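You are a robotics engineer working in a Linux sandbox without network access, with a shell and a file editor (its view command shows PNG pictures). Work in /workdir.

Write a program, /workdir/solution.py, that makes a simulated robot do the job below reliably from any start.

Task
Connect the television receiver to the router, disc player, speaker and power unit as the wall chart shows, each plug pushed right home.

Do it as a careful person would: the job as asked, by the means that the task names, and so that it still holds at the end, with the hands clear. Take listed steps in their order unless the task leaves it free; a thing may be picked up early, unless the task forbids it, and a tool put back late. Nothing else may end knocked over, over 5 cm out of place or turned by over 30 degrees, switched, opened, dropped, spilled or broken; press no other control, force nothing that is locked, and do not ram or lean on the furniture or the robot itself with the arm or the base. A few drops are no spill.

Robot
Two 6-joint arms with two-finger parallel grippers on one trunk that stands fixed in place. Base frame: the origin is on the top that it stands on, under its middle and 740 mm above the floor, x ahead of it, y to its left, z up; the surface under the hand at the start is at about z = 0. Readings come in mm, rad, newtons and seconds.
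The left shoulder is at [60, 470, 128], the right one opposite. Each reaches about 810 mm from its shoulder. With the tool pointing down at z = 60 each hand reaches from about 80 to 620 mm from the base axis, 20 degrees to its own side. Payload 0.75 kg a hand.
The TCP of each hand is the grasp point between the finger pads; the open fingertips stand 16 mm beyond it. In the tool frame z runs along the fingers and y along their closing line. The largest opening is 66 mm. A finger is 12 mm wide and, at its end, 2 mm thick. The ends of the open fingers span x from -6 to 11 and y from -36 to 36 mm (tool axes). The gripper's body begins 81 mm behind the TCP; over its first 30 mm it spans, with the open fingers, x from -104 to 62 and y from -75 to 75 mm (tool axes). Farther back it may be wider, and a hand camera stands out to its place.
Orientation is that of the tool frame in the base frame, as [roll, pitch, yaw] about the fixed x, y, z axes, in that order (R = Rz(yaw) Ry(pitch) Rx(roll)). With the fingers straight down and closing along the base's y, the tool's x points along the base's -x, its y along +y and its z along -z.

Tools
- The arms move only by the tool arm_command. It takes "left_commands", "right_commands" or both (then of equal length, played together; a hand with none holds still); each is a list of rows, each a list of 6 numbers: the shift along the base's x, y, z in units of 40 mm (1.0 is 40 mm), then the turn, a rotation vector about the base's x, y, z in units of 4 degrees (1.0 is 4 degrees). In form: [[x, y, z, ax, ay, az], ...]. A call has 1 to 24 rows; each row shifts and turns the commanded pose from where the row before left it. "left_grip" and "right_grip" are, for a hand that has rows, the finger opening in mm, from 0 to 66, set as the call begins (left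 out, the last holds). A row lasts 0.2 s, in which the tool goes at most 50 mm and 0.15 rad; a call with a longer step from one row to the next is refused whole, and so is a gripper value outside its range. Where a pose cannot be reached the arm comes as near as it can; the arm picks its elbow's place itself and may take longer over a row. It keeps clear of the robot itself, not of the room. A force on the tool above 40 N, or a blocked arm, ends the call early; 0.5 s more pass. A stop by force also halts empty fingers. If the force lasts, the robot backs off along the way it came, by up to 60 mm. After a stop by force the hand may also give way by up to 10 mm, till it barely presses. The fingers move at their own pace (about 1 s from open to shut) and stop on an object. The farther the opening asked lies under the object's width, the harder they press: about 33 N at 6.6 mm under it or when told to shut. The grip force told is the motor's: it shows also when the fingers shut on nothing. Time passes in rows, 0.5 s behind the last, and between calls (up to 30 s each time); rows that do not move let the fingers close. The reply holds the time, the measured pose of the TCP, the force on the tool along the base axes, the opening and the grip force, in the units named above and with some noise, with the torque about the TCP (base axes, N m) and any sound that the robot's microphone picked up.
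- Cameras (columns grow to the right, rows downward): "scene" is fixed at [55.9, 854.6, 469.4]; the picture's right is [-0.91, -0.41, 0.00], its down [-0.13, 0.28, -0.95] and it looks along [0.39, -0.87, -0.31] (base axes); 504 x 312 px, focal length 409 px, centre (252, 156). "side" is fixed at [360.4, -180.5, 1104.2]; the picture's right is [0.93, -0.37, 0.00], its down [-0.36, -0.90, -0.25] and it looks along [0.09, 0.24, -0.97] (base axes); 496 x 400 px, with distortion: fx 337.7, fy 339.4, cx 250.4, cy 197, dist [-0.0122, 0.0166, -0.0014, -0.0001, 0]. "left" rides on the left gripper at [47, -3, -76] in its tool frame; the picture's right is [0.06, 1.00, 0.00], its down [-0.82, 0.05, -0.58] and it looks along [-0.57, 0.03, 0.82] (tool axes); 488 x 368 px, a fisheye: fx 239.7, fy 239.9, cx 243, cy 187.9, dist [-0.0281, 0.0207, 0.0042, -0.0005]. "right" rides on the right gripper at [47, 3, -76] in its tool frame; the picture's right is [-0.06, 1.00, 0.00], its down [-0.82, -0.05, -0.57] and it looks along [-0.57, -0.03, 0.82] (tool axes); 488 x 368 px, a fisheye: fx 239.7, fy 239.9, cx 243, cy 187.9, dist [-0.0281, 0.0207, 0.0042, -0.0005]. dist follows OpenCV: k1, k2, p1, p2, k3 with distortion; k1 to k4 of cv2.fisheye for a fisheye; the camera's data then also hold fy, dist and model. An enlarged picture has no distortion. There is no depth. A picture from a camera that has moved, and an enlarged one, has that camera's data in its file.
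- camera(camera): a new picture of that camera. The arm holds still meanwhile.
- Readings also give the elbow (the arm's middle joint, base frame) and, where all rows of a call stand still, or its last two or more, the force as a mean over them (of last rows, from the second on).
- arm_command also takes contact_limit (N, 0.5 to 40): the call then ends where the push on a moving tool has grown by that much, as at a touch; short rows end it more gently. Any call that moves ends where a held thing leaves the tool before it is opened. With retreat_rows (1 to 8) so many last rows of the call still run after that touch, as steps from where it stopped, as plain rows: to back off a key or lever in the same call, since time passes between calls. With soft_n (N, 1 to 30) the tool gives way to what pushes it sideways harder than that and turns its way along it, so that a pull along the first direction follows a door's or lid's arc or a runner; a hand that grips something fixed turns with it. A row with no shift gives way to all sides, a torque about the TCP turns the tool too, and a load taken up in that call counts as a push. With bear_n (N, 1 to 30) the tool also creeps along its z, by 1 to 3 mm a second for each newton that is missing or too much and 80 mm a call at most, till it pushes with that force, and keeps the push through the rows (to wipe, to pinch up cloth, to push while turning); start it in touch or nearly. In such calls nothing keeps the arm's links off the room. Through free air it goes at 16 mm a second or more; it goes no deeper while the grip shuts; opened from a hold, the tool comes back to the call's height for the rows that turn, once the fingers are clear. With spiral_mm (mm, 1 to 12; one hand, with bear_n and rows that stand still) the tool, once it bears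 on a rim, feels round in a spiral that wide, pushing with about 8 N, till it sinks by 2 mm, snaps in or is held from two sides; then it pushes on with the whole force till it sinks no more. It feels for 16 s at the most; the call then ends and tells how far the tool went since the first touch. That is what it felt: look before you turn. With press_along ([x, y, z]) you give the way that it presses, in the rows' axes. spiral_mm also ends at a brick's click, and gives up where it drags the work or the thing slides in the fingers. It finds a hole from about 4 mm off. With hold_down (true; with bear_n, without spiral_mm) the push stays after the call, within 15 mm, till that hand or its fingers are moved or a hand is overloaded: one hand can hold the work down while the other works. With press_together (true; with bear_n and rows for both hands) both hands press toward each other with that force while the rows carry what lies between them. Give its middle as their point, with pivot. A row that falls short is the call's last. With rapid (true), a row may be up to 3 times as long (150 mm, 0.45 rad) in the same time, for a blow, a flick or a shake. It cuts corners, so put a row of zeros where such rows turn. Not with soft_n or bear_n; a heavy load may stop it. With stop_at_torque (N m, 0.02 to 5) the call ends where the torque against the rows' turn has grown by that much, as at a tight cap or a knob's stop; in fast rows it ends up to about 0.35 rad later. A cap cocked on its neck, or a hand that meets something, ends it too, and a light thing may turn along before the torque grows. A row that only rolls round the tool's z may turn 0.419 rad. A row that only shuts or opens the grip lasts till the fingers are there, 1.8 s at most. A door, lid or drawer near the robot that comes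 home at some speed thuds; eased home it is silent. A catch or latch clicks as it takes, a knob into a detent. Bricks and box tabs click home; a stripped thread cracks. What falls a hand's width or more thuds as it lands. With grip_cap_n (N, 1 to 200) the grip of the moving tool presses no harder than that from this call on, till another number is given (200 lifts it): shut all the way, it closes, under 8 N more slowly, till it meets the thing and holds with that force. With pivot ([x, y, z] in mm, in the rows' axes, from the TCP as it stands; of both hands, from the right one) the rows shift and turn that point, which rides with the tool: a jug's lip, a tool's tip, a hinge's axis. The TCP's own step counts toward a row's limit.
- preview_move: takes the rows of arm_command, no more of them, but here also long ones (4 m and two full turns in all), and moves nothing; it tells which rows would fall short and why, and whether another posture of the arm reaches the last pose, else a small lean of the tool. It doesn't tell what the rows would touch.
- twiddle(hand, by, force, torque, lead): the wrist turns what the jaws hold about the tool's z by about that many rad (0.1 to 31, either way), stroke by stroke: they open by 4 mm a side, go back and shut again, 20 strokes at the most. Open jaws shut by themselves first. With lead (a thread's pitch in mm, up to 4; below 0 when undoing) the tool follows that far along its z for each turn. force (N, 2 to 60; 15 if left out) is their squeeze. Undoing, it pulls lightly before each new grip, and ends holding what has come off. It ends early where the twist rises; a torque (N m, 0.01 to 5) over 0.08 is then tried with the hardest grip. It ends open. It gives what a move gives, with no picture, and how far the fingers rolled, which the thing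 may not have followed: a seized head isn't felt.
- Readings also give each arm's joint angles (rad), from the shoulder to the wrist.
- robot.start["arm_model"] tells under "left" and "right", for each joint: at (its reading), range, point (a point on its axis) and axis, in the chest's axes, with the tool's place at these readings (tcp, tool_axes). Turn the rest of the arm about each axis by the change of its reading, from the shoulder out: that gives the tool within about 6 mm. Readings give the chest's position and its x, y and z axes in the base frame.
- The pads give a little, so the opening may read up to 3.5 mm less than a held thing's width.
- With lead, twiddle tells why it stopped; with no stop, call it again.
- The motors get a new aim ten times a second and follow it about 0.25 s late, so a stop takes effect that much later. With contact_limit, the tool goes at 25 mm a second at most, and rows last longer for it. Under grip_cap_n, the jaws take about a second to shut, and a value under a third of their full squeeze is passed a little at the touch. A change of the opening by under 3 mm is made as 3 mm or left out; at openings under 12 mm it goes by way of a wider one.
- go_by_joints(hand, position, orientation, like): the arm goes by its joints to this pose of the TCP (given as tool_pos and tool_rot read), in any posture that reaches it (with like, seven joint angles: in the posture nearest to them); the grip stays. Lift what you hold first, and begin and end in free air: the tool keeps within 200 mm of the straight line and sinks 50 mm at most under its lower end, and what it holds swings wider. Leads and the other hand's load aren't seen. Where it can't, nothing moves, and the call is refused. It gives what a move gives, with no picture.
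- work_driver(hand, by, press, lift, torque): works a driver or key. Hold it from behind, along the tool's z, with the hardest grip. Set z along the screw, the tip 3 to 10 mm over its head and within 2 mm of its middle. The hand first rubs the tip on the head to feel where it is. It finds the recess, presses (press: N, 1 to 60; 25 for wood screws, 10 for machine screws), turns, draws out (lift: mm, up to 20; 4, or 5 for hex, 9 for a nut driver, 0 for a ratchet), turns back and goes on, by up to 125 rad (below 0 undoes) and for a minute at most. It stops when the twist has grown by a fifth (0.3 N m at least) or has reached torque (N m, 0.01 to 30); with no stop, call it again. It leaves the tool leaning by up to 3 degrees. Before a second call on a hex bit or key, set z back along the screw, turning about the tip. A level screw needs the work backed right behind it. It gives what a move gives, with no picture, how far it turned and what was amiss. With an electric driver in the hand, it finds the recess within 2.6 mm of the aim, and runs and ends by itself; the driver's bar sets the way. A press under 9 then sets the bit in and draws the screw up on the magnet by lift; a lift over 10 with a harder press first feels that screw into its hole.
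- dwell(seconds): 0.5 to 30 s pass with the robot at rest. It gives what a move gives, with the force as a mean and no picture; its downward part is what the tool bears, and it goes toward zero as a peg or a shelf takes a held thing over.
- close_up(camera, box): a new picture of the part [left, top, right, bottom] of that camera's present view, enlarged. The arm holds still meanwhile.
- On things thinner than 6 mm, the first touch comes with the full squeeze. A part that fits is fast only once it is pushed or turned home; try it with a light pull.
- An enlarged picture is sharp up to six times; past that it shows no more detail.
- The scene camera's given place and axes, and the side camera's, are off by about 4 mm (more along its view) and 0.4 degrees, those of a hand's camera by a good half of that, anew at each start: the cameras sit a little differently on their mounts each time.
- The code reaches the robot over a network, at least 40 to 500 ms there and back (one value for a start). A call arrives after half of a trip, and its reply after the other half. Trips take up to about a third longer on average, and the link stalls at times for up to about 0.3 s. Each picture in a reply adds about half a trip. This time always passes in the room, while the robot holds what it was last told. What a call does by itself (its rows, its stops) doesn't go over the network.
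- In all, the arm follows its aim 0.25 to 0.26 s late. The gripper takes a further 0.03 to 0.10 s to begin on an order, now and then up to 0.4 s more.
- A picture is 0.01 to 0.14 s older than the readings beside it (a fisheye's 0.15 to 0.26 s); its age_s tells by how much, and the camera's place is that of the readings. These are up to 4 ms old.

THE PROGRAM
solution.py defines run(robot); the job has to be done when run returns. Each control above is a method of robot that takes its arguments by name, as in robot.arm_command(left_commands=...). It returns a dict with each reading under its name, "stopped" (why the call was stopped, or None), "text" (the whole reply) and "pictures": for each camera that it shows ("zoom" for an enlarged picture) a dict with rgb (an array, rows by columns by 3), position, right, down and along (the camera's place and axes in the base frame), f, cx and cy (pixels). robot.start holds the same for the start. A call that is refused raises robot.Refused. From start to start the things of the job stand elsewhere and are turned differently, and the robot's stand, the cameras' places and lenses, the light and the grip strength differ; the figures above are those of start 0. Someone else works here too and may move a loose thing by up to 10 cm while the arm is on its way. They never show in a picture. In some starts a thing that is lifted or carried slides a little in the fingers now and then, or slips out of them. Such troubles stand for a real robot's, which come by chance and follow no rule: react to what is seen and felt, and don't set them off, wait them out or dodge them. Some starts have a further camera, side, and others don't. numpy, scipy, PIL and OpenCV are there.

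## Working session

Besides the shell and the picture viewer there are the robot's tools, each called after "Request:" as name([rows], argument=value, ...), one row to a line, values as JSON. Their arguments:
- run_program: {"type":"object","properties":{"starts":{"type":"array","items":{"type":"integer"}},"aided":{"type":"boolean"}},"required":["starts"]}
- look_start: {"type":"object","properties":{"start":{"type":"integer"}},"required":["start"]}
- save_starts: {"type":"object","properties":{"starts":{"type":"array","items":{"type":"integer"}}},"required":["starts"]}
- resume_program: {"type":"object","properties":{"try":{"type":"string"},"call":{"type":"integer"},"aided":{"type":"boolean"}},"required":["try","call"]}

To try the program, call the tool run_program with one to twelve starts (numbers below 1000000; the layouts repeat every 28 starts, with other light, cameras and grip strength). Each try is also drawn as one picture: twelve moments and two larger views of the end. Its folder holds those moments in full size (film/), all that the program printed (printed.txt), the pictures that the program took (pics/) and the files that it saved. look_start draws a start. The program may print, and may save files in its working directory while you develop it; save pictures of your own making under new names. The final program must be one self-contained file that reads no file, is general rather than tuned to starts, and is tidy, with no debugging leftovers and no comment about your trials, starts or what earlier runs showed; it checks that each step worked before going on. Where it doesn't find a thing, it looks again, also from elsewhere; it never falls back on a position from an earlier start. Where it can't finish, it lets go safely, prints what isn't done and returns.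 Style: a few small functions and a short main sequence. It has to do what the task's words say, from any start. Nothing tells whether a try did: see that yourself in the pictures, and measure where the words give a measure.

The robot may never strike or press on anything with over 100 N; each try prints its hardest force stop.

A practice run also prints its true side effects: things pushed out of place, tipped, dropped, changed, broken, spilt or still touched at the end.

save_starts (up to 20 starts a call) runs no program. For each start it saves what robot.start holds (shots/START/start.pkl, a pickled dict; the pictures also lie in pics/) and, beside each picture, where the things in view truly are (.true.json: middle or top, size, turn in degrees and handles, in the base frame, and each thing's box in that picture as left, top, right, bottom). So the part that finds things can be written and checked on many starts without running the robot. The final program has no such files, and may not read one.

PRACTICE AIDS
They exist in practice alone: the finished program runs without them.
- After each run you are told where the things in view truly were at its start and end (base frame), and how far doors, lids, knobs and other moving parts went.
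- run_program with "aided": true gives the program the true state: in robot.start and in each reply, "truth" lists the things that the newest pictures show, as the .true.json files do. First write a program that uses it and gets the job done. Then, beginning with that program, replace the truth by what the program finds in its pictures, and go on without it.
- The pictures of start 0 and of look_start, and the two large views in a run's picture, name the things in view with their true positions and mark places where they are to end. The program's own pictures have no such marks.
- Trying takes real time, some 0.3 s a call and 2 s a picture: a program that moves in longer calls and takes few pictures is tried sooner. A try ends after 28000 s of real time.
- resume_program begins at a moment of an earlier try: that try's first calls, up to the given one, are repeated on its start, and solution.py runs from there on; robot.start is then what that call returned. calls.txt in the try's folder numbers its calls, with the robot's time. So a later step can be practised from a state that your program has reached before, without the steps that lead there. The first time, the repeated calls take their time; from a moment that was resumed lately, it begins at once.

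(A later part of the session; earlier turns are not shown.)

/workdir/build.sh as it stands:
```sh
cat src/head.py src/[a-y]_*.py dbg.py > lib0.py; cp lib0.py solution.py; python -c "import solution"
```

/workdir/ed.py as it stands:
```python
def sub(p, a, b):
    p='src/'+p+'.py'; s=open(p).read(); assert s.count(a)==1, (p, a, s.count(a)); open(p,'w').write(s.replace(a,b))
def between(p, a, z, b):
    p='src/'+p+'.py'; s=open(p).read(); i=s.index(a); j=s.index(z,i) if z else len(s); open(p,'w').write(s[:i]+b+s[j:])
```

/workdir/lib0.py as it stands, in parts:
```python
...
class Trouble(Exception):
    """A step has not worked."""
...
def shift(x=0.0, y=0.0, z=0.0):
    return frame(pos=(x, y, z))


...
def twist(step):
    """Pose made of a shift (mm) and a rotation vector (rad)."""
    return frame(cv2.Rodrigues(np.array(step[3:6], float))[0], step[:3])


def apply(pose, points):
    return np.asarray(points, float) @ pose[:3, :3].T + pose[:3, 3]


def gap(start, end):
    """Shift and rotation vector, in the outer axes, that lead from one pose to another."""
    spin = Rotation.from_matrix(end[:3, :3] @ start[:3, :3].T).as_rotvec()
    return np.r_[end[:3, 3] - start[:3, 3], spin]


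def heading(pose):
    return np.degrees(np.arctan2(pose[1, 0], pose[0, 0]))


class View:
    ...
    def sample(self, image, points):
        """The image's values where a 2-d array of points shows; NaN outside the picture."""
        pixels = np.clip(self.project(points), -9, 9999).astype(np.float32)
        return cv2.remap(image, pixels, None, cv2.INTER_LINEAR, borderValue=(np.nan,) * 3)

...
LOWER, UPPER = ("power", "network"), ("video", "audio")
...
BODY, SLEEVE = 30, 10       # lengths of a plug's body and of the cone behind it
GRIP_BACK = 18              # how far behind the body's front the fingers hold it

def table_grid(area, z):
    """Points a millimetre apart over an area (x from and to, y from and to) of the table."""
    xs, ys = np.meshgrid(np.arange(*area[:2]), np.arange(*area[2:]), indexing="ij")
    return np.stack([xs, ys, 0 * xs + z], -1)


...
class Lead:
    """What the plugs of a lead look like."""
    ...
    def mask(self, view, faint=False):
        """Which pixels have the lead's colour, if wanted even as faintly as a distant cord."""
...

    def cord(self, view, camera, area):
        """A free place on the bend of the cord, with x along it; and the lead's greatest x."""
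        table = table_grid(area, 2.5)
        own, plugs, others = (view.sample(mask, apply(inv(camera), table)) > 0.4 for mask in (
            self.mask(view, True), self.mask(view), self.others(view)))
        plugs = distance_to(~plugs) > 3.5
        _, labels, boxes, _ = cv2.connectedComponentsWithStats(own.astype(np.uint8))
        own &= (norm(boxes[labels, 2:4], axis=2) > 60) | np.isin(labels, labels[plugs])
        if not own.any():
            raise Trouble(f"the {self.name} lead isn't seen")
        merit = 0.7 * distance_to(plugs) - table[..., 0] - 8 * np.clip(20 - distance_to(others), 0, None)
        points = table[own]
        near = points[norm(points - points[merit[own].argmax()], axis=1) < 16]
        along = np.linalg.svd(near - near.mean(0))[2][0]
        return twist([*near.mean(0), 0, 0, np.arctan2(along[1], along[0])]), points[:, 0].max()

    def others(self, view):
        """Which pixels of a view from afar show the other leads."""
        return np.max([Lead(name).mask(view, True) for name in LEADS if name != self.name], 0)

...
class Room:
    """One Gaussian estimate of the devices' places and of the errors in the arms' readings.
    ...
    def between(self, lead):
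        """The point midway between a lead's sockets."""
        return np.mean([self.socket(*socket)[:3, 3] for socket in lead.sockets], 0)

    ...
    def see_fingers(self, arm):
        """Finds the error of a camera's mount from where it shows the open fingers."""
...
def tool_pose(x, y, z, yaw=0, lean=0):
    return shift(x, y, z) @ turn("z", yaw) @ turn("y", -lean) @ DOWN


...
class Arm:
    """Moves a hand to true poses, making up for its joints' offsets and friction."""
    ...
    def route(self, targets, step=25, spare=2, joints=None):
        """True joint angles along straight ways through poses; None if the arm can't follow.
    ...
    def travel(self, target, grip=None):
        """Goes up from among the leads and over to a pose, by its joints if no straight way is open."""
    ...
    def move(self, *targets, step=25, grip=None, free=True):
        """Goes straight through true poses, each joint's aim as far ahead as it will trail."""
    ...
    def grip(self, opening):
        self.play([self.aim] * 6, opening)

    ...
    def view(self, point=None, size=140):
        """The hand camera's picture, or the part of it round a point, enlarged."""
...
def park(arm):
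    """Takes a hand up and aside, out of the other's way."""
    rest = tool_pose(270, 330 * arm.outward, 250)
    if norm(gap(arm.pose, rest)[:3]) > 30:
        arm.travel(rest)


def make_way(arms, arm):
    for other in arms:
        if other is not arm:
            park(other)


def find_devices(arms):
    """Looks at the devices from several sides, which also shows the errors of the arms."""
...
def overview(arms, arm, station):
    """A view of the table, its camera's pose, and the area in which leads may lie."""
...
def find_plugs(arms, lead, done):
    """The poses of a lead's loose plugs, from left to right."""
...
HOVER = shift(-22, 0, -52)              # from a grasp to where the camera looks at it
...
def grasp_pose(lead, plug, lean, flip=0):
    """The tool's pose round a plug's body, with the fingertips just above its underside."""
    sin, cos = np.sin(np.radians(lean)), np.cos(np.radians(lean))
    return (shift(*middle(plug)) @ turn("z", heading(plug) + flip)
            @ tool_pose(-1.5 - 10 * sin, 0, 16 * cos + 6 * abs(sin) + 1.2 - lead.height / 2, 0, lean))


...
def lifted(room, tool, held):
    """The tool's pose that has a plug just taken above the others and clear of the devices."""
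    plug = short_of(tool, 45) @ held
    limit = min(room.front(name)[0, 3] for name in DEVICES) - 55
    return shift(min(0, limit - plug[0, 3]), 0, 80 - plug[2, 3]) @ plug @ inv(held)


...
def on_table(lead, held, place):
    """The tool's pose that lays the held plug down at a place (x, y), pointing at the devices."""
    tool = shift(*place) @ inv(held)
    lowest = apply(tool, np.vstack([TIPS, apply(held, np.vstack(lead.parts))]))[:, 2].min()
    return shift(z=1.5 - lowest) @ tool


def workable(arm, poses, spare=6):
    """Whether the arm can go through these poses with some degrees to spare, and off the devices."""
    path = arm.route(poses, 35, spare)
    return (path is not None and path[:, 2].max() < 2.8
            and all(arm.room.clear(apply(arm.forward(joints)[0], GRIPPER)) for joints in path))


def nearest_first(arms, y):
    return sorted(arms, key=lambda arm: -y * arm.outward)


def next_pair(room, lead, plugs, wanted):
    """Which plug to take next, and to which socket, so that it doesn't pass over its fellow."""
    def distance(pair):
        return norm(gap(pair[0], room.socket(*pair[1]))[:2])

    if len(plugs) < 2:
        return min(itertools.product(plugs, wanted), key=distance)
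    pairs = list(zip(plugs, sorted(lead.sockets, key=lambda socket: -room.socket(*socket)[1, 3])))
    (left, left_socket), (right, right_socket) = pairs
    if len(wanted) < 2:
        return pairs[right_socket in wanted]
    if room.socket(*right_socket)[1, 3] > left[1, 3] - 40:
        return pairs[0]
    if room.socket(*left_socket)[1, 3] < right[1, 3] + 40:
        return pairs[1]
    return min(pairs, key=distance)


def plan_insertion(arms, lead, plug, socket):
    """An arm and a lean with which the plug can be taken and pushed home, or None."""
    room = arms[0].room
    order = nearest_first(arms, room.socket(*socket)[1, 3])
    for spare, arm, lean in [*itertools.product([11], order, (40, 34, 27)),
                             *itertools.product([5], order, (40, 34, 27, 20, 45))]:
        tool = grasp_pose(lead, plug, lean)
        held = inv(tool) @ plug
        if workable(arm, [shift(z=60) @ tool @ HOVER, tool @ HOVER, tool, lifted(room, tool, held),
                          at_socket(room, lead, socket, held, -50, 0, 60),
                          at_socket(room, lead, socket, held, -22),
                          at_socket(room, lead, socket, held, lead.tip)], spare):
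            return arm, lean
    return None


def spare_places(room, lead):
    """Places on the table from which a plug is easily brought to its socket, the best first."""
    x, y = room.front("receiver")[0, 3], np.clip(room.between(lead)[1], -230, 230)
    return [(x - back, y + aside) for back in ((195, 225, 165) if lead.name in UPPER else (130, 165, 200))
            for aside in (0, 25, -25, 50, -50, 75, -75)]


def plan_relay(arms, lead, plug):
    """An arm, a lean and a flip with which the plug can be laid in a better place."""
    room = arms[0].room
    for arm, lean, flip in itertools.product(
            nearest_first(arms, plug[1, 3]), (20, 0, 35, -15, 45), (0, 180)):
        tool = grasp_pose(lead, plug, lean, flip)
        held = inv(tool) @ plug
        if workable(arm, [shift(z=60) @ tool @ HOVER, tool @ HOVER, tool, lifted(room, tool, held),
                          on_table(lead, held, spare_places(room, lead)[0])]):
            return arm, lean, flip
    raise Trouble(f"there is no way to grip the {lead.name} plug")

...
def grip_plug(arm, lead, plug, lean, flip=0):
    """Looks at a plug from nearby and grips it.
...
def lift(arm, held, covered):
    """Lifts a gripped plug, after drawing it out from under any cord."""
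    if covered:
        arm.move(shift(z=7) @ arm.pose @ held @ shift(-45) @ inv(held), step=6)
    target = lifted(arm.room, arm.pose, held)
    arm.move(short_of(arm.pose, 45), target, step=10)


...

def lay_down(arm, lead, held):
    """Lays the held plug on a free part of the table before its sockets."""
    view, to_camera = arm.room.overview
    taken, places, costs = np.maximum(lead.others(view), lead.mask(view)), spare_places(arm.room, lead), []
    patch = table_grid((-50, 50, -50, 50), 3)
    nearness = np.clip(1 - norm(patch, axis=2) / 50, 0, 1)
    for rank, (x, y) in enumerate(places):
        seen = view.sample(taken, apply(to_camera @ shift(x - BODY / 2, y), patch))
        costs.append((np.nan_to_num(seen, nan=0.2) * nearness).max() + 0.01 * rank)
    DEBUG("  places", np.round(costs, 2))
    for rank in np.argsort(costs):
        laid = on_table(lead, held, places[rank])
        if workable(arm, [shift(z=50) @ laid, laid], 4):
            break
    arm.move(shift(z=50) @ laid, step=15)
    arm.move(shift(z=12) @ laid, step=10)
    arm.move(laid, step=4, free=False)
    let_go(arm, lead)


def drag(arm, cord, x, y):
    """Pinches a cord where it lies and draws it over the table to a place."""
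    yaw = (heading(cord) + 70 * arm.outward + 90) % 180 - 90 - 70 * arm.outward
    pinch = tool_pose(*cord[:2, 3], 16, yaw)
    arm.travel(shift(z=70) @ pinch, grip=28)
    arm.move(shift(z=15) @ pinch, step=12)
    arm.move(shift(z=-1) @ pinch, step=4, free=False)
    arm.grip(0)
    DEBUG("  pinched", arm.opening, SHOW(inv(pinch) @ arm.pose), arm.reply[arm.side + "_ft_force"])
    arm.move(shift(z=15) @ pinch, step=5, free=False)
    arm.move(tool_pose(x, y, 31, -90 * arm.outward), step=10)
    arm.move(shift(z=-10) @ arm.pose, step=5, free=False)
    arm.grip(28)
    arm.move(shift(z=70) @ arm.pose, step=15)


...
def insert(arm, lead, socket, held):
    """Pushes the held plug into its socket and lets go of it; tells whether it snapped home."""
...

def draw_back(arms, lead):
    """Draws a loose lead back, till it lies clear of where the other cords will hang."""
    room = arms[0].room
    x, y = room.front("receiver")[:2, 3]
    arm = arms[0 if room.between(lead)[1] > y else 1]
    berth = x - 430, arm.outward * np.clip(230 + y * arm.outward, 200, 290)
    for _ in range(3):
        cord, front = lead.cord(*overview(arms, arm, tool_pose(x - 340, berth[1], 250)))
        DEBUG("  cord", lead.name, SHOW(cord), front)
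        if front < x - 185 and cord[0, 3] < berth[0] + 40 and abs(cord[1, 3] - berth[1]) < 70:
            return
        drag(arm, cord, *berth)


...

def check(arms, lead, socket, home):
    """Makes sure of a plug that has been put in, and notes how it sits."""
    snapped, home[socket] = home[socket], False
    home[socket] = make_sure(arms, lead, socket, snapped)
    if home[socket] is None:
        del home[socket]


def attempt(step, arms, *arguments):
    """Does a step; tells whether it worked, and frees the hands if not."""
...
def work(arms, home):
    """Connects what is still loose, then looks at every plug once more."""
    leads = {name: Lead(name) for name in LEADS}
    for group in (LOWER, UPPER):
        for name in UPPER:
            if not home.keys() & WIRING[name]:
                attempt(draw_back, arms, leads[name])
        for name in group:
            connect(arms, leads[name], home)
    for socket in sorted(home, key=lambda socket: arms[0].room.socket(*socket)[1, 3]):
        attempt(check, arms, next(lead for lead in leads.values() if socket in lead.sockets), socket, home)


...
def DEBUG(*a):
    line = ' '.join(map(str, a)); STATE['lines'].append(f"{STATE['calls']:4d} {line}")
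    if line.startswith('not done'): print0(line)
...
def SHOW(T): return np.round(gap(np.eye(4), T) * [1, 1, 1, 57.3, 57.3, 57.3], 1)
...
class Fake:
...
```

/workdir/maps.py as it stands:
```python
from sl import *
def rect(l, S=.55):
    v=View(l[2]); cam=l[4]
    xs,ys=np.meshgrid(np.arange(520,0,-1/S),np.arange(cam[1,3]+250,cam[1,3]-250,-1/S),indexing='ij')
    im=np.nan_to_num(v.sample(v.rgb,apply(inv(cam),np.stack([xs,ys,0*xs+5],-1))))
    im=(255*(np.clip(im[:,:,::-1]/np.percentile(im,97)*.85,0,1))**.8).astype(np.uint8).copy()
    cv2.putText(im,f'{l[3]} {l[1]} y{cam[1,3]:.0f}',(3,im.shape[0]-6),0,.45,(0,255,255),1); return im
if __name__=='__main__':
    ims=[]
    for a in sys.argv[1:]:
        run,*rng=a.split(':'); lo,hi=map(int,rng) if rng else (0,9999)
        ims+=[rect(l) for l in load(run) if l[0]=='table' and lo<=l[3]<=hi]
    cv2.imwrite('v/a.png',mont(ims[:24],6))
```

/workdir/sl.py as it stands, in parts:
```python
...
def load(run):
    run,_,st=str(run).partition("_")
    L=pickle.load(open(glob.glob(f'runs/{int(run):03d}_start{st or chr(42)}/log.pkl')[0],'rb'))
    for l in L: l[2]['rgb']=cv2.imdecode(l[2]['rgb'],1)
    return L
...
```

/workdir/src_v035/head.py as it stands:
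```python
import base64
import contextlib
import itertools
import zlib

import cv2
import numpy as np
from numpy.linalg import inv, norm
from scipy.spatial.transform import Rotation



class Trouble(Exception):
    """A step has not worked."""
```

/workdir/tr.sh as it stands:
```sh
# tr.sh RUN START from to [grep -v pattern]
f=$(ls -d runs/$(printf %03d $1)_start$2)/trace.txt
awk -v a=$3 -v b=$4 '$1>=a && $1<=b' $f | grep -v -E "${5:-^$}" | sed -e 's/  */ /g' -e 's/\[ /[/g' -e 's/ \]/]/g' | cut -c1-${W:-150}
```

View /workdir/v/a.png

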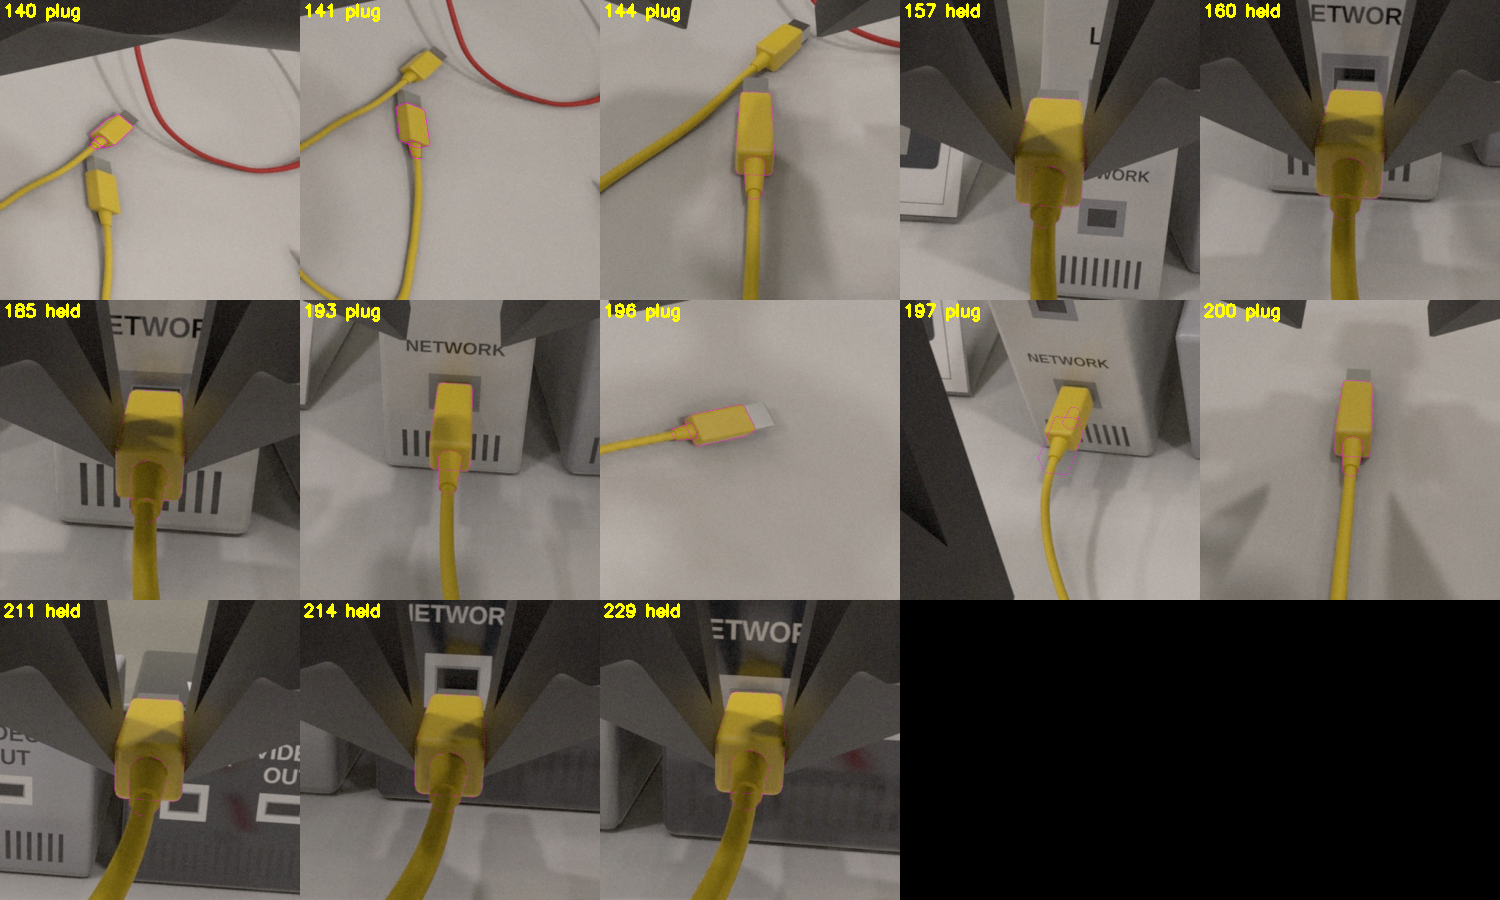

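```bash
cd /workdir; head -12 cover.py; cat > t7.py <<'E'
from lib0 import *
print=print0
start=pickle.load(open('runs/036_start6/snaps.pkl','rb'))[0]
room=Room(); arm=Arm(Fake(start),'left',room)
print('max z, tool down, left arm; cols y', list(range(-100,401,50)))
for yaw in (-90,-130,-50):
  for x in range(450,-41,-70):
    row=[]
    for y in range(-100,401,50):
        ok=[z for z in range(20,381,20) if arm.route([tool_pose(x,y,z,yaw)],spare=4,joints=arm.home,step=60) is not None]
        row.append(f'{min(ok):3d}-{max(ok):3d}' if ok else '   -   ')
    print(yaw,f'{x:4d}',' '.join(row))
E
python t7.py
```

```text
import pickle,sys
from lib0 import *
from multiprocessing import Pool
class F:
    def __init__(s, st): s.start = st
st=pickle.load(open('shots/4/start.pkl','rb')); room=Room(); arms=[Arm(F(st),s,room) for s in('left','right')]
def one(a):
    x0,y0,name,k,x,y=a
    for n,dy in ROW.items(): room.mean[room.slot[n]]=x0,y0+dy,0
    lead=Lead(name); s=''
    for h in range(-180,180,30):
        plug=shift(x,y,6)@turn('z',h)@shift(15); sock=WIRING[name][k]
max z, tool down, left arm; cols y [-100, -50, 0, 50, 100, 150, 200, 250, 300, 350, 400]
-90  450    -       -       -     20-120  20-200  20-260  20-280  20-320  20-340  20-340  20-340
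-90  380    -       -     20-140  20-220  20-280  20-320  20-340  20-360  20-360  20-380  20-380
-90  310    -     20-100  20-220  20-280  20-320  20-340  20-360  20-380  20-380  20-380  20-380
-90  240    -     20-180  20-260  20-300  20-340  20-360  20-380  20-380  20-380  20-380  20-380
-90  170  20-100  20-220  20-280  20-320  20-360  20-380  20-380  20-380  20-380  20-360  20-360
-90  100  20-120  20-240  20-300  20-340  20-360  20-380  20-380  20-380  20-380  20-360  20-320
-90   30  20-120  20-240  20-300  20-340  20-360  20-380  20-380  20-380  20-380  20-360  20-320
-90  -40  20-100  20-220  20-280  20-320  20-360  20-380  20-380  20-380  20-380  20-360  20-360
-130  450    -       -       -     20-120  20-200  20-260  20-280  20-320  20-340  20-340  20-340
-130  380    -       -     20-140  20-220  20-280  20-320  20-340  20-360  20-360  20-380  20-380
-130  310    -     20-100  20-220  20-280  20-320  20-340  20-360  20-380  20-380  20-380  20-380
-130  240    -     20-180  20-260  20-300  20-340  20-360  20-380  20-380  20-380  20-380  20-380
-130  170  20-100  20-220  20-280  20-320  20-360  20-380  20-380  20-380  20-380  20-360  20-360
-130  100  20-120  20-220  20-300  20-340  20-360  20-380  20-380  20-380  20-380  20-360  20-320
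-130   30  20-120  20-240  20-300  20-340  20-360  20-380  20-380  20-380  20-380  20-360  20-320
-130  -40  20-100  20-220  20-280  20-320  20-360  20-380  20-380  20-380  20-380  20-360  20-360
-50  450    -       -       -     20-120  20-200  20-260  20-280  20-320  20-340  20-340  20-340
-50  380    -       -     20-140  20-220  20-280  20-320  20-340  20-360  20-360  20-380  20-380
-50  310    -     20-100  20-220  20-280  20-320  20-340  20-360  20-380  20-380  20-380  20-380
-50  240    -     20-180  20-260  20-300  20-340  20-360  20-380  20-380  20-380  20-380  20-380
-50  170  20-100  20-220  20-280  20-320  20-360  20-380  20-380  20-380  20-380  20-360  20-360
-50  100  20-120  20-240  20-300  20-340  20-360  20-380  20-380  20-380  20-380  20-360  20-320
-50   30  20-120  20-240  20-300  20-340  20-360  20-380  20-380  20-380  20-380  20-360  20-320
-50  -40  20-100  20-220  20-280  20-320  20-360  20-380  20-380  20-380  20-380  20-360  20-360
```

```bash
cd /workdir; cat > e_tmp.py <<'E'
from ed import *
sub('d_plugs','''GRIP_BACK = 18 ''','''LOOP = 205                  # length of a lead that is doubled at its middle
GRIP_BACK = 18 ''')
sub('d_plugs','''    def cord(self, view, camera, area):
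        """A free place on the bend of the cord, with x along it; and the lead's greatest x."""''','''    def bend(self, view, camera, area):
        """A free place on the cord's bend, with x toward the plugs; and the lead's greatest x."""''')
between('d_plugs','        along = np.linalg.svd','    def others','''        across = np.linalg.svd((near - near.mean(0))[:, :2])[2][1]
        across *= np.sign(across @ (points.mean(0) - near.mean(0))[:2])
        return twist([*near.mean(0)[:2], 0, 0, 0, np.arctan2(across[1], across[0])]), points[:, 0].max()

''')
between('h_plan','def next_pair','def plan_insertion','''def apart(one, other):
    """How far the cords' ends of two plugs, or sockets, lie from each other on the table."""
    return norm(gap(one @ shift(-BODY - SLEEVE), other @ shift(-BODY - SLEEVE))[:2])


def passing(place, fellow, side):
    """How far a plug at this place would come over to its fellow from its own side (1 is left)."""
    return max(0, 50 - side * (place[1, 3] - fellow[1, 3]))


def next_move(room, lead, plugs, wanted):
    """Which plug to take next, to which socket, where its fellow is, and on which side of it.

    A plug isn't to pass over its fellow, and is to draw on it as little as may be.
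    """
    sockets = sorted(lead.sockets, key=lambda socket: -room.socket(*socket)[1, 3])
    if len(plugs) == 2:
        return min(zip(plugs, sockets, plugs[::-1], (1, -1)), key=lambda move: (
            apart(room.socket(*move[1]), move[2]) + 5 * passing(room.socket(*move[1]), *move[2:])))
    moves = zip(plugs * 2, sockets, [room.socket(*socket) for socket in sockets[::-1]], (1, -1))
    return min((move for move in moves if move[1] in wanted),
               key=lambda move: apart(move[0], room.socket(*move[1])))


''')
between('h_plan','def spare_places','def plan_relay','''def spare_places(room, lead, fellow, side):
    """Places from which a plug is easily brought to its socket, the freest and nearest first."""
    def cost(offsets):
        (rank, back), aside = offsets
        place = shift(x - back, y + aside)
        seen = view.sample(taken, apply(to_camera @ place @ shift(-BODY / 2), patch))
        return (100 * (np.nan_to_num(seen, nan=0.2) * nearness).max() + 7 * rank + abs(aside) / 10
                + passing(place, fellow, side) + max(0, apart(place, fellow) - 250))

    (view, to_camera), patch = room.overview, table_grid((-50, 50, -50, 50), 3)
    taken, nearness = np.maximum(lead.others(view), lead.mask(view)), np.clip(1 - norm(patch, axis=2) / 50, 0, 1)
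    x, y = room.front("receiver")[0, 3], np.clip(room.between(lead)[1], -230, 230)
    backs = (195, 225, 165) if lead.name in UPPER else (130, 165, 200)
    return [(x - back, y + aside) for (_, back), aside in sorted(
        itertools.product(enumerate(backs), range(-150, 151, 25)), key=cost)[:12]]


''')
between('h_plan','def plan_relay',None,'''def plan_relay(arms, lead, plug, places):
    """An arm, a lean and a flip with which the plug can be laid in one of these places."""
    room = arms[0].room
    for place, arm, lean, flip in itertools.product(
            places[::4], nearest_first(arms, plug[1, 3]), (20, 0, 35, -15, 45), (0, 180)):
        tool = grasp_pose(lead, plug, lean, flip)
        held = inv(tool) @ plug
        if workable(arm, [shift(z=60) @ tool @ HOVER, tool @ HOVER, tool, lifted(room, tool, held),
                          on_table(lead, held, place)]):
            return arm, lean, flip
    raise Trouble(f"there is no way to grip the {lead.name} plug")


def arc(arm, bend):
    """Poses of the tool that raise a cord's bend round its plugs, till these hang free."""
    x, y, _ = apply(bend, [LOOP, 0, 0])
    top = min(x, arm.room.front("receiver")[0, 3] - 110), arm.outward * max(arm.outward * y, 130)
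    poses = [tool_pose(*bend[:2, 3] + (top - bend[:2, 3]) * (1 - np.cos(angle)), 16 + LOOP * np.sin(angle),
                       heading(bend) - 90 * arm.outward) for angle in np.radians(np.arange(0, 91, 15))]
    return [*poses, shift(z=60) @ poses[-1]]
''')
between('i_hand','def lay_down','    arm.move(shift(z=50) @ laid, step=15)','''def lay_down(arm, lead, held, places):
    """Lays the held plug on the table, at the first of these places that the arm reaches."""
    for place in places:
        laid = on_table(lead, held, place)
        if workable(arm, [shift(z=50) @ laid, laid], 4):
            break
    DEBUG("  laid at", np.round(place))
''')
between('i_hand','def drag','# -----','''def carry(arm, bend, berth):
    """Peels a lead off the table by its bend, and lays it out again with the bend at a berth."""
    (pinch, *up), (laid, *down) = arc(arm, bend), arc(arm, berth)
    way = [*up, *down[::-1], shift(z=5) @ laid]
    arm.travel(shift(z=70) @ pinch, grip=28)
    if arm.route([pinch, *way]) is None:
        raise Trouble(f"the {arm.side} arm can't carry a lead from {bend[:2, 3].round()}")
    arm.move(shift(z=15) @ pinch, step=12)
    arm.move(shift(z=-1) @ pinch, step=4, free=False)
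    arm.grip(0)
    DEBUG("  pinched", arm.opening, SHOW(inv(pinch) @ arm.pose), arm.reply[arm.side + "_ft_force"])
    arm.move(*way, step=14, free=False)
    arm.grip(28)
    arm.move(shift(z=70) @ arm.pose, step=15)


''')
between('j_job','def draw_back','def check','''def put_aside(arms, lead):
    """Lays a loose lead well back and to its side, clear of where the other cords will hang."""
    room = arms[0].room
    x, y = room.front("receiver")[:2, 3]
    arm = arms[0 if room.between(lead)[1] > y else 1]
    berth = shift(x - 440, arm.outward * min(280 + y * arm.outward, 290))
    for _ in range(3):
        bend, front = lead.bend(*overview(arms, arm, tool_pose(x - 340, berth[1, 3] - 40 * arm.outward, 250)))
        DEBUG("  bend", lead.name, SHOW(bend), front)
        if front < x - 185 and norm(gap(bend, berth)[:2]) < 60:
            return
        carry(arm, bend, berth)


def place_plug(arms, lead, wanted, home):
    """Takes one loose plug of a lead to a wanted socket, or else to a better place on the table.

    It goes only part of the way where it would drag its fellow along.
    """
    room = arms[0].room
    plugs = find_plugs(arms, lead, [socket for socket in lead.sockets if socket in home])
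    plug, socket, fellow, side = next_move(room, lead, plugs, wanted)
    places = spare_places(room, lead, fellow, side)
    direct = apart(room.socket(*socket), fellow) < 310 and plan_insertion(arms, lead, plug, socket)
    arm, *grasp = direct or plan_relay(arms, lead, plug, places)
    DEBUG(" PLAN", lead.name, socket, arm.side, grasp, plug[:2, 3].round(), round(heading(plug)), round(apart(room.socket(*socket), fellow)))
    make_way(arms, arm)
    held, good, covered = grip_plug(arm, lead, plug, *grasp)
    try:
        lift(arm, held, covered)
        if not (direct and good):
            DEBUG("relay", lead.name, "crowded" if direct else "reach")
            return lay_down(arm, lead, held, places)
        snapped = insert(arm, lead, socket, held)
    except Trouble:
        if arm.holding:
            arm.move(lifted(room, arm.pose, held), step=10)
            lay_down(arm, lead, held, places)
        raise
    home[socket] = snapped
    check(arms, lead, socket, home)


''')
sub('j_job','attempt(draw_back','attempt(put_aside')
E
python e_tmp.py; sh build.sh; cat lib0.py > solution.py; cat >> solution.py <<'E'

def run0(robot):
    room = Room()
    arms = [Arm(robot, side, room) for side in ("left", "right")]
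    for arm in arms: room.see_fingers(arm)
    find_devices(arms)
    for name in UPPER: attempt(put_aside, arms, Lead(name))
    x, y = room.front("receiver")[:2, 3]
    overview(arms, arms[0], tool_pose(x - 300, max(y + 60, 0), 250))
    for arm in arms: park(arm)
E
python - <<'E'
import pickle,json,glob
for s in range(28):
    try: t=json.load(open(glob.glob(f'/workdir/shots/{s}/pics/*scene.true.json')[0]))
    except Exception as e: print(s,e); continue
    t=t['things'] if isinstance(t,dict) else t
    r=[x for x in t if x['name']=='receiver']; 
    if not r: continue
    x0,y0=r[0]['centre'][0]-75,r[0]['centre'][1]
    print(s,int(x0),int(y0),' | '.join(n[0]+' '+' '.join(f"{x['centre'][0]-x0:.0f},{x['centre'][1]-y0:.0f}" for x in t if x['name']==n+' plug')+' h%d'%([x['yaw']+90 for x in t if x['name']==n+' plug']+[999])[0] for n in ('video','network','power','audio')))
E
```

```text
0 499 5 v -149,222 -169,120 h-14 | n -65,145 -86,43 h-12 | p -61,-73 -65,-177 h-2 | a -114,-138 -99,-242 h6
1 499 5 v -163,350 -148,247 h8 | n -125,194 -129,90 h-2 | p -67,28 -70,-77 h-2 | a -58,-191 -116,-277 h-34
2 449 -45 v -157,232 -135,131 h12 | n -84,181 -53,82 h17 | p -111,-3 -102,-103 h7 | a -76,-167 -104,-264 h-17
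3 499 5 v -69,316 -114,223 h-26 | n -167,149 -118,58 h29 | p -63,-41 -92,-140 h-16 | a -209,-71 -179,-171 h16
4 499 -95 v -134,227 -194,121 h-3 | n -173,67 -188,-28 h-21 | p -103,26 -109,-78 h-3 | a -69,-200 -93,-301 h-14
5 499 5 v -118,387 -77,291 h23 | n -178,73 -174,-31 h2 | p -105,-57 -65,-153 h23 | a -148,-144 -129,-245 h12
6 449 -45 v -179,230 -197,127 h-11 | n -92,139 -143,49 h-28 | p -44,62 -48,-42 h-2 | a -83,-200 -66,-302 h9
7 499 5 v -190,339 -165,238 h14 | n -52,71 -50,-33 h1 | p -122,-30 -151,-134 h-5 | a -81,-71 -88,-174 h-4
8 499 5 v -82,360 -98,257 h-9 | n -101,44 -54,-49 h27 | p -74,-98 -87,-201 h-8 | a -204,-123 -186,-227 h11
9 499 5 v -69,374 -46,273 h13 | n -87,175 -118,76 h-17 | p -133,0 -87,-93 h27 | a -167,-72 -137,-171 h17
10 499 5 v -117,350 -101,247 h9 | n -86,201 -72,98 h8 | p -142,114 -138,14 h10 | a -153,-45 -179,-143 h-16
11 499 5 v -177,315 -165,212 h7 | n -159,63 -195,-34 h-21 | p -75,71 -59,-32 h9 | a -88,-155 -50,-252 h21
12 499 -45 v -199,331 -168,231 h18 | n -54,153 -109,65 h-32 | p -72,7 -116,-87 h-25 | a -75,-223 -67,-327 h4
13 499 -45 v -96,324 -156,239 h-35 | n -123,58 -148,-43 h-14 | p -129,9 -160,-91 h-18 | a -115,-220 -81,-319 h19
14 499 5 v -114,359 -127,256 h-7 | n -128,148 -105,52 h18 | p -111,-12 -136,-113 h-14 | a -122,-191 -163,-287 h-23
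15 449 5 v -177,245 -187,140 h1 | n -78,176 -115,79 h-21 | p -88,28 -86,-73 h17 | a -84,-187 -135,-277 h-32
16 449 5 v -180,339 -155,238 h14 | n -116,151 -125,48 h-5 | p -138,10 -123,-93 h8 | a -104,-154 -106,-258 h-1
17 449 -45 v -132,323 -195,239 h-37 | n -146,164 -136,61 h5 | p -131,28 -128,-77 h1 | a -72,-143 -64,-247 h4
19 499 5 v -108,387 -73,289 h19 | n -132,160 -81,70 h29 | p -63,-60 -59,-164 h2 | a -162,-57 -144,-160 h10
20 499 5 v -169,329 -125,235 h25 | n -68,183 -67,79 h1 | p -48,-19 -84,-117 h-20 | a -119,-184 -134,-287 h-8
21 499 5 v -107,383 -124,281 h-9 | n -66,189 -60,85 h3 | p -105,19 -82,-83 h13 | a -110,-148 -65,-242 h26
22 499 5 v -141,328 -170,229 h-17 | n -92,173 -75,70 h9 | p -98,3 -114,-100 h-9 | a -150,-169 -172,-270 h-13
23 449 -45 v -118,208 -132,101 h-13 | n -119,153 -87,51 h17 | p -60,-104 -57,-208 h2 | a -64,-167 -65,-271 h0
24 499 -95 v -201,220 -182,117 h11 | n -102,188 -87,85 h8 | p -69,-20 -122,-110 h-30 | a -214,-40 -200,-144 h7
25 499 5 v -135,313 -95,217 h22 | n -111,142 -92,40 h14 | p -64,-31 -114,-122 h-27 | a -160,-53 -203,-150 h-15
26 499 5 v -101,333 -84,235 h14 | n -71,168 -90,71 h-1 | p -89,-41 -91,-145 h-1 | a -97,-179 -85,-282 h6
27 499 5 v -174,332 -123,241 h30 | n -92,157 -65,57 h16 | p -74,-25 -131,-112 h-31 | a -120,-195 -140,-297 h-11
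```

Request:
run_program(starts=[6,3,7,23,24,25], aided=true)

```text
start 6: the program ran to its end; ended at 131 s after 50 calls; force stops 0; side effects: none; picture: runs/037_start6/film.png
truly, at the start (base frame, mm): network lead middle [230.0, 104.0, 3.0]; network plug middle [357.0, 94.0, 7.0], turned -118.0 degrees; network plug middle [306.0, 4.0, 7.0], turned -118.0 degrees; video lead middle [149.0, 152.0, 4.0]; video plug middle [270.0, 185.0, 6.0], turned -101.0 degrees; video plug middle [252.0, 82.0, 6.0], turned -98.0 degrees; audio lead middle [259.0, -314.0, 3.0]; audio plug middle [366.0, -245.0, 6.0], turned -81.0 degrees; audio plug middle [383.0, -347.0, 6.0], turned -81.0 degrees; power lead middle [289.0, -31.0, 3.0]; power plug middle [405.0, 17.0, 7.0], turned -92.0 degrees; power plug middle [401.0, -87.0, 7.0], turned -92.0 degrees; speaker middle [524.0, -242.0, 85.0], turned -90.0 degrees; disc player middle [524.0, 188.0, 43.0], turned -90.0 degrees; receiver middle [524.0, -45.0, 45.0], turned -90.0 degrees; router middle [524.0, 319.0, 80.0], turned -88.0 degrees
truly, at the end (base frame, mm): network lead middle [230.0, 104.0, 3.0]; network plug middle [357.0, 94.0, 7.0], turned -118.0 degrees; network plug middle [306.0, 4.0, 7.0], turned -118.0 degrees; video lead middle [73.0, 235.0, 3.0]; video plug middle [182.0, 272.0, 6.0], turned -104.0 degrees; video plug middle [188.0, 191.0, 6.0], turned -81.0 degrees; audio lead middle [74.0, -284.0, 3.0]; audio plug middle [192.0, -259.0, 6.0], turned -99.0 degrees; audio plug middle [186.0, -316.0, 6.0], turned -83.0 degrees; power lead middle [289.0, -31.0, 3.0]; power plug middle [405.0, 17.0, 7.0], turned -92.0 degrees; power plug middle [401.0, -87.0, 7.0],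 turned -92.0 degrees; copper-ended battery middle [290.0, 425.0, 13.0], turned -90.0 degrees; copper-ended battery middle [245.0, 425.0, 13.0], turned -90.0 degrees; battery lid middle [355.0, 425.0, 18.0], turned -90.0 degrees; battery rest middle [305.0, 425.0, 9.0], turned -90.0 degrees
troubles 0 relays 0 calls 50 cpu 10

start 3: the program ran to its end; ended at 149 s after 50 calls; force stops 0; side effects: none; picture: runs/037_start3/film.png
truly, at the start (base frame, mm): network lead middle [254.0, 54.0, 3.0]; network plug middle [332.0, 154.0, 7.0], turned -61.0 degrees; network plug middle [381.0, 63.0, 7.0], turned -65.0 degrees; video lead middle [305.0, 324.0, 3.0]; video plug middle [430.0, 321.0, 6.0], turned -116.0 degrees; video plug middle [385.0, 228.0, 6.0], turned -116.0 degrees; audio lead middle [193.0, -149.0, 3.0]; audio plug middle [290.0, -66.0, 6.0], turned -74.0 degrees; audio plug middle [320.0, -166.0, 6.0], turned -74.0 degrees; power lead middle [312.0, -54.0, 3.0]; power plug middle [436.0, -36.0, 7.0], turned -106.0 degrees; power plug middle [407.0, -135.0, 7.0], turned -106.0 degrees; speaker middle [574.0, -192.0, 85.0], turned -90.0 degrees; receiver middle [574.0, 5.0, 45.0], turned -90.0 degrees; disc player middle [574.0, 238.0, 43.0], turned -90.0 degrees; power unit middle [574.0, -282.0, 45.0], turned -90.0 degrees
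truly, at the end (base frame, mm): network lead middle [254.0, 54.0, 3.0]; network plug middle [332.0, 154.0, 7.0], turned -61.0 degrees; network plug middle [381.0, 63.0, 7.0], turned -65.0 degrees; video lead middle [123.0, 280.0, 3.0]; video plug middle [242.0, 310.0, 6.0], turned -107.0 degrees; video plug middle [227.0, 202.0, 6.0], turned -99.0 degrees; audio lead middle [132.0, -283.0, 3.0]; audio plug middle [238.0, -242.0, 6.0], turned -95.0 degrees; audio plug middle [258.0, -312.0, 6.0], turned -82.0 degrees; power lead middle [312.0, -54.0, 3.0]; power plug middle [436.0, -36.0, 7.0], turned -106.0 degrees; power plug middle [407.0, -136.0, 7.0], turned -106.0 degrees; copper-ended battery middle [295.0, 475.0, 13.0], turned -90.0 degrees; copper-ended battery middle [340.0, 475.0, 13.0], turned -90.0 degrees; battery rest middle [355.0, 475.0, 9.0], turned -90.0 degrees; battery lid middle [405.0, 475.0, 18.0], turned -90.0 degrees
troubles 0 relays 0 calls 50 cpu 11

start 7: the program ran to its end; ended at 133 s after 52 calls; force stops 0; side effects: none; picture: runs/037_start7/film.png
truly, at the start (base frame, mm): network lead middle [334.0, 40.0, 3.0]; network plug middle [447.0, 76.0, 7.0], turned -89.0 degrees; network plug middle [449.0, -28.0, 7.0], turned -89.0 degrees; video lead middle [211.0, 267.0, 3.0]; video plug middle [309.0, 344.0, 6.0], turned -76.0 degrees; video plug middle [334.0, 243.0, 6.0], turned -76.0 degrees; audio lead middle [298.0, -110.0, 3.0]; audio plug middle [418.0, -66.0, 6.0], turned -94.0 degrees; audio plug middle [411.0, -169.0, 6.0], turned -94.0 degrees; power lead middle [250.0, -56.0, 4.0]; power plug middle [377.0, -25.0, 7.0], turned -95.0 degrees; power plug middle [348.0, -129.0, 7.0],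 turned -104.0 degrees; speaker middle [574.0, -192.0, 85.0], turned -90.0 degrees; receiver middle [574.0, 5.0, 45.0], turned -90.0 degrees; disc player middle [574.0, 238.0, 43.0], turned -90.0 degrees; power unit middle [574.0, -282.0, 45.0], turned -90.0 degrees
truly, at the end (base frame, mm): network lead middle [334.0, 40.0, 3.0]; network plug middle [447.0, 76.0, 7.0], turned -89.0 degrees; network plug middle [449.0, -28.0, 7.0], turned -89.0 degrees; video lead middle [119.0, 286.0, 3.0]; video plug middle [229.0, 333.0, 6.0], turned -97.0 degrees; video plug middle [235.0, 236.0, 6.0], turned -86.0 degrees; audio lead middle [135.0, -283.0, 3.0]; audio plug middle [262.0, -278.0, 6.0], turned -108.0 degrees; audio plug middle [235.0, -333.0, 6.0], turned -90.0 degrees; power lead middle [288.0, -81.0, 3.0]; power plug middle [378.0, -25.0, 7.0], turned -89.0 degrees; power plug middle [419.0, -85.0, 7.0], turned -75.0 degrees; copper-ended battery middle [295.0, 475.0, 13.0], turned -90.0 degrees; copper-ended battery middle [340.0, 475.0, 13.0], turned -90.0 degrees; battery rest middle [355.0, 475.0, 9.0], turned -90.0 degrees; battery lid middle [405.0, 475.0, 18.0], turned -90.0 degrees
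troubles 0 relays 0 calls 52 cpu 10

start 23: the program ran to its end; ended at 142 s after 50 calls; force stops 0; side effects: none; picture: runs/037_start23/film.png
truly, at the start (base frame, mm): network lead middle [236.0, 20.0, 3.0]; network plug middle [330.0, 108.0, 7.0], turned -73.0 degrees; network plug middle [362.0, 6.0, 7.0], turned -73.0 degrees; video lead middle [214.0, 137.0, 4.0]; video plug middle [331.0, 163.0, 6.0], turned -103.0 degrees; video plug middle [317.0, 56.0, 6.0], turned -107.0 degrees; audio lead middle [268.0, -264.0, 4.0]; audio plug middle [385.0, -212.0, 6.0], turned -90.0 degrees; audio plug middle [384.0, -316.0, 6.0], turned -89.0 degrees; power lead middle [276.0, -205.0, 3.0]; power plug middle [389.0, -149.0, 7.0], turned -88.0 degrees; power plug middle [392.0, -253.0, 7.0], turned -88.0 degrees; speaker middle [524.0, -242.0, 85.0], turned -90.0 degrees; disc player middle [524.0, 188.0, 43.0], turned -90.0 degrees; receiver middle [524.0, -45.0, 45.0], turned -90.0 degrees; router middle [508.0, 319.0, 80.0], turned -89.0 degrees
truly, at the end (base frame, mm): network lead middle [236.0, 20.0, 3.0]; network plug middle [330.0, 108.0, 7.0], turned -73.0 degrees; network plug middle [362.0, 6.0, 7.0], turned -73.0 degrees; video lead middle [80.0, 249.0, 3.0]; video plug middle [201.0, 289.0, 6.0], turned -96.0 degrees; video plug middle [185.0, 196.0, 6.0], turned -84.0 degrees; audio lead middle [76.0, -289.0, 3.0]; audio plug middle [189.0, -246.0, 6.0], turned -92.0 degrees; audio plug middle [195.0, -314.0, 6.0], turned -78.0 degrees; power lead middle [276.0, -206.0, 3.0]; power plug middle [389.0, -149.0, 7.0], turned -88.0 degrees; power plug middle [392.0, -253.0, 7.0], turned -87.0 degrees; copper-ended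 battery middle [290.0, 425.0, 13.0], turned -90.0 degrees; copper-ended battery middle [245.0, 425.0, 13.0], turned -90.0 degrees; battery lid middle [355.0, 425.0, 18.0], turned -90.0 degrees; battery rest middle [305.0, 425.0, 9.0], turned -90.0 degrees
troubles 0 relays 0 calls 50 cpu 10

start 24: the program ran to its end; ended at 144 s after 50 calls; force stops 0; side effects: none; picture: runs/037_start24/film.png
truly, at the start (base frame, mm): network lead middle [290.0, 25.0, 4.0]; network plug middle [397.0, 93.0, 7.0], turned -82.0 degrees; network plug middle [412.0, -10.0, 7.0], turned -82.0 degrees; video lead middle [195.0, 52.0, 3.0]; video plug middle [298.0, 125.0, 6.0], turned -79.0 degrees; video plug middle [317.0, 22.0, 6.0], turned -79.0 degrees; audio lead middle [177.0, -202.0, 3.0]; audio plug middle [285.0, -135.0, 6.0], turned -83.0 degrees; audio plug middle [299.0, -239.0, 6.0], turned -83.0 degrees; power lead middle [306.0, -103.0, 5.0]; power plug middle [430.0, -115.0, 7.0], turned -120.0 degrees; power plug middle [377.0, -205.0, 7.0], turned -120.0 degrees; disc player middle [574.0, 138.0, 43.0], turned -90.0 degrees; router middle [574.0, 262.0, 80.0], turned -90.0 degrees; receiver middle [574.0, -95.0, 45.0], turned -90.0 degrees; speaker middle [574.0, -292.0, 85.0], turned -90.0 degrees
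truly, at the end (base frame, mm): network lead middle [358.0, 95.0, 3.0]; network plug middle [474.0, 47.0, 7.0], turned -133.0 degrees; network plug middle [416.0, -7.0, 7.0], turned -123.0 degrees; video lead middle [122.0, 190.0, 3.0]; video plug middle [230.0, 225.0, 6.0], turned -103.0 degrees; video plug middle [238.0, 163.0, 6.0], turned -74.0 degrees; audio lead middle [128.0, -285.0, 3.0]; audio plug middle [235.0, -248.0, 6.0], turned -95.0 degrees; audio plug middle [249.0, -293.0, 6.0], turned -72.0 degrees; power lead middle [306.0, -123.0, 3.0]; power plug middle [429.0, -115.0, 7.0], turned -114.0 degrees; power plug middle [392.0, -215.0, 7.0], turned -112.0 degrees; copper-ended battery middle [295.0, 375.0, 13.0], turned -90.0 degrees; copper-ended battery middle [340.0, 375.0, 13.0], turned -90.0 degrees; battery rest middle [355.0, 375.0, 9.0], turned -90.0 degrees; battery lid middle [405.0, 375.0, 18.0], turned -90.0 degrees
troubles 0 relays 0 calls 50 cpu 10

start 25: the program ran to its end; ended at 133 s after 51 calls; force stops 0; side effects: none; picture: runs/037_start25/film.png
truly, at the start (base frame, mm): network lead middle [284.0, 69.0, 4.0]; network plug middle [388.0, 147.0, 7.0], turned -76.0 degrees; network plug middle [407.0, 45.0, 7.0], turned -75.0 degrees; video lead middle [279.0, 227.0, 3.0]; video plug middle [364.0, 318.0, 6.0], turned -68.0 degrees; video plug middle [404.0, 222.0, 6.0], turned -67.0 degrees; audio lead middle [207.0, -59.0, 4.0]; audio plug middle [339.0, -48.0, 6.0], turned -105.0 degrees; audio plug middle [296.0, -145.0, 6.0], turned -109.0 degrees; power lead middle [310.0, -17.0, 3.0]; power plug middle [435.0, -26.0, 7.0], turned -117.0 degrees; power plug middle [385.0, -117.0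, 7.0], turned -119.0 degrees; speaker middle [574.0, -192.0, 85.0], turned -90.0 degrees; disc player middle [574.0, 238.0, 43.0], turned -90.0 degrees; router middle [566.0, 375.0, 80.0], turned -85.0 degrees; receiver middle [574.0, 5.0, 45.0], turned -90.0 degrees
truly, at the end (base frame, mm): network lead middle [284.0, 69.0, 4.0]; network plug middle [388.0, 147.0, 7.0], turned -76.0 degrees; network plug middle [407.0, 45.0, 7.0], turned -75.0 degrees; video lead middle [123.0, 289.0, 3.0]; video plug middle [227.0, 336.0, 6.0], turned -99.0 degrees; video plug middle [244.0, 249.0, 6.0], turned -81.0 degrees; audio lead middle [127.0, -272.0, 3.0]; audio plug middle [254.0, -250.0, 6.0], turned -101.0 degrees; audio plug middle [231.0, -319.0, 6.0], turned -85.0 degrees; power lead middle [310.0, -18.0, 3.0]; power plug middle [435.0, -26.0, 7.0], turned -117.0 degrees; power plug middle [385.0, -118.0, 7.0], turned -116.0 degrees; copper-ended battery middle [295.0, 475.0, 13.0], turned -90.0 degrees; copper-ended battery middle [340.0, 475.0, 13.0], turned -90.0 degrees; battery rest middle [355.0, 475.0, 9.0], turned -90.0 degrees; battery lid middle [405.0, 475.0, 18.0], turned -90.0 degrees
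troubles 0 relays 0 calls 51 cpu 10
```

```bash
cd /workdir; for s in 6 3 7 23 24 25; do echo == $s; sh tr.sh 37 $s 1 999 "obs|spot|fingers"; done; sed -i 's/np.arange(520,0,-1\/S)/np.arange(520,-20,-1\/S)/; s/S=.55/S=.45/; s/mont(ims\[:24\],6)/mont(ims[:35],7)/' maps.py; python maps.py 37_6 37_3 37_7 37_23 37_24 37_25
```

```text
== 6
 21 bend video [73.7 157.8 0. 0. 0. -9.] 287.0
 25 pinched 2.2 [-0. -1.6 0.3 0. 0.2 0.5] [-0.9, 2.0, 4.3]
 32 bend video [0.2 235.3 0. 0. 0. -3.7] 202.0
 35 bend audio [182.5 -334.7 0. 0. 0. 7.1] 398.0
 39 pinched 2.5 [-1.6 3. 1.9 -0.3 0.3 -0.1] [-1.3, -0.1, 11.2]
 46 bend audio [4.7 -316.4 0. 0. 0. 34.2] 204.0
== 3
 21 bend video [240.1 344.1 0. 0. 0. -10.8] 458.0
 25 pinched 2.2 [-0.9 -2.3 0.3 0.5 -0.3 -0.2] [-4.9, 3.7, 16.1]
 32 bend video [58.6 294.6 0. 0. 0. -10.6] 265.0
 35 bend audio [123.1 -155.1 0. 0. 0. -7.1] 336.0
 39 pinched 2.6 [0.1 -3.3 -0.5 -0.2 -0. 0.1] [1.8, -1.6, 13.1]
 46 bend audio [64.9 -306.9 0. 0. 0. 36.1] 270.0
== 7
 21 bend video [145.2 247.7 0. 0. 0. 13.1] 358.0
 25 pinched 2.3 [0.2 1.3 0.1 -0.1 -0.1 -0.4] [2.6, 2.5, 7.6]
 32 bend video [63. 318.4 0. 0. 0. -23.6] 257.0
 35 bend audio [230.9 -121. 0. 0. 0. 12.3] 445.0
 40 pinched 2.3 [0.3 2. 0.6 -0.3 -0.3 -0.5] [-1.5, -0.7, 9.9]
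 48 bend audio [62.6 -276.1 0. 0. 0. -2.] 281.0
== 23
 21 bend video [141.9 134.8 0. 0. 0. 10.7] 351.0
 25 pinched 2.3 [0.4 6.2 -0.1 0.1 0. -1.4] [5.4, -1.4, 6.2]
 32 bend video [7.7 258.1 0. 0. 0. -18.2] 216.0
 35 bend audio [200.5 -258.7 0. 0. 0. -13.3] 407.0
 39 pinched 2.3 [0.3 -1.7 1.2 -0. 0. 0.7] [1.3, -2.2, 6.1]
 46 bend audio [8.5 -298.6 0. 0. 0. 4.] 213.0
== 24
 21 bend video [127.2 33.5 0. 0. 0. 10.9] 336.0
 25 pinched 2.2 [-0.6 6.8 1.2 0. -0.1 -1.] [2.9, -0.9, 5.7]
 32 bend video [63.2 214. 0. 0. 0. -25.5] 257.0
 35 bend audio [106.5 -205.2 0. 0. 0. -9.3] 315.0
 39 pinched 2.2 [-0.3 -1.5 1.8 0.3 -0. 0.1] [2.0, 2.2, 6.8]
 46 bend audio [58.1 -301. 0. 0. 0. 10.4] 263.0
== 25
 21 bend video [207.4 205.7 0. 0. 0. 9.1] 422.0
 25 pinched 2.0 [-1.7 -2.4 0.5 0.8 -0.2 0.6] [-1.4, -0.1, 6.4]
 32 bend video [56. 316.9 0. 0. 0. -20.6] 258.0
 35 bend audio [133.7 -43.5 0. 0. 0. -15.3] 310.0
 39 pinched 3.1 [0.7 3. -0.8 -0.3 -0.1 0.7] [0.4, 1.2, 5.3]
 47 bend audio [55.1 -289.6 0. 0. 0. 22.5] 269.0
```

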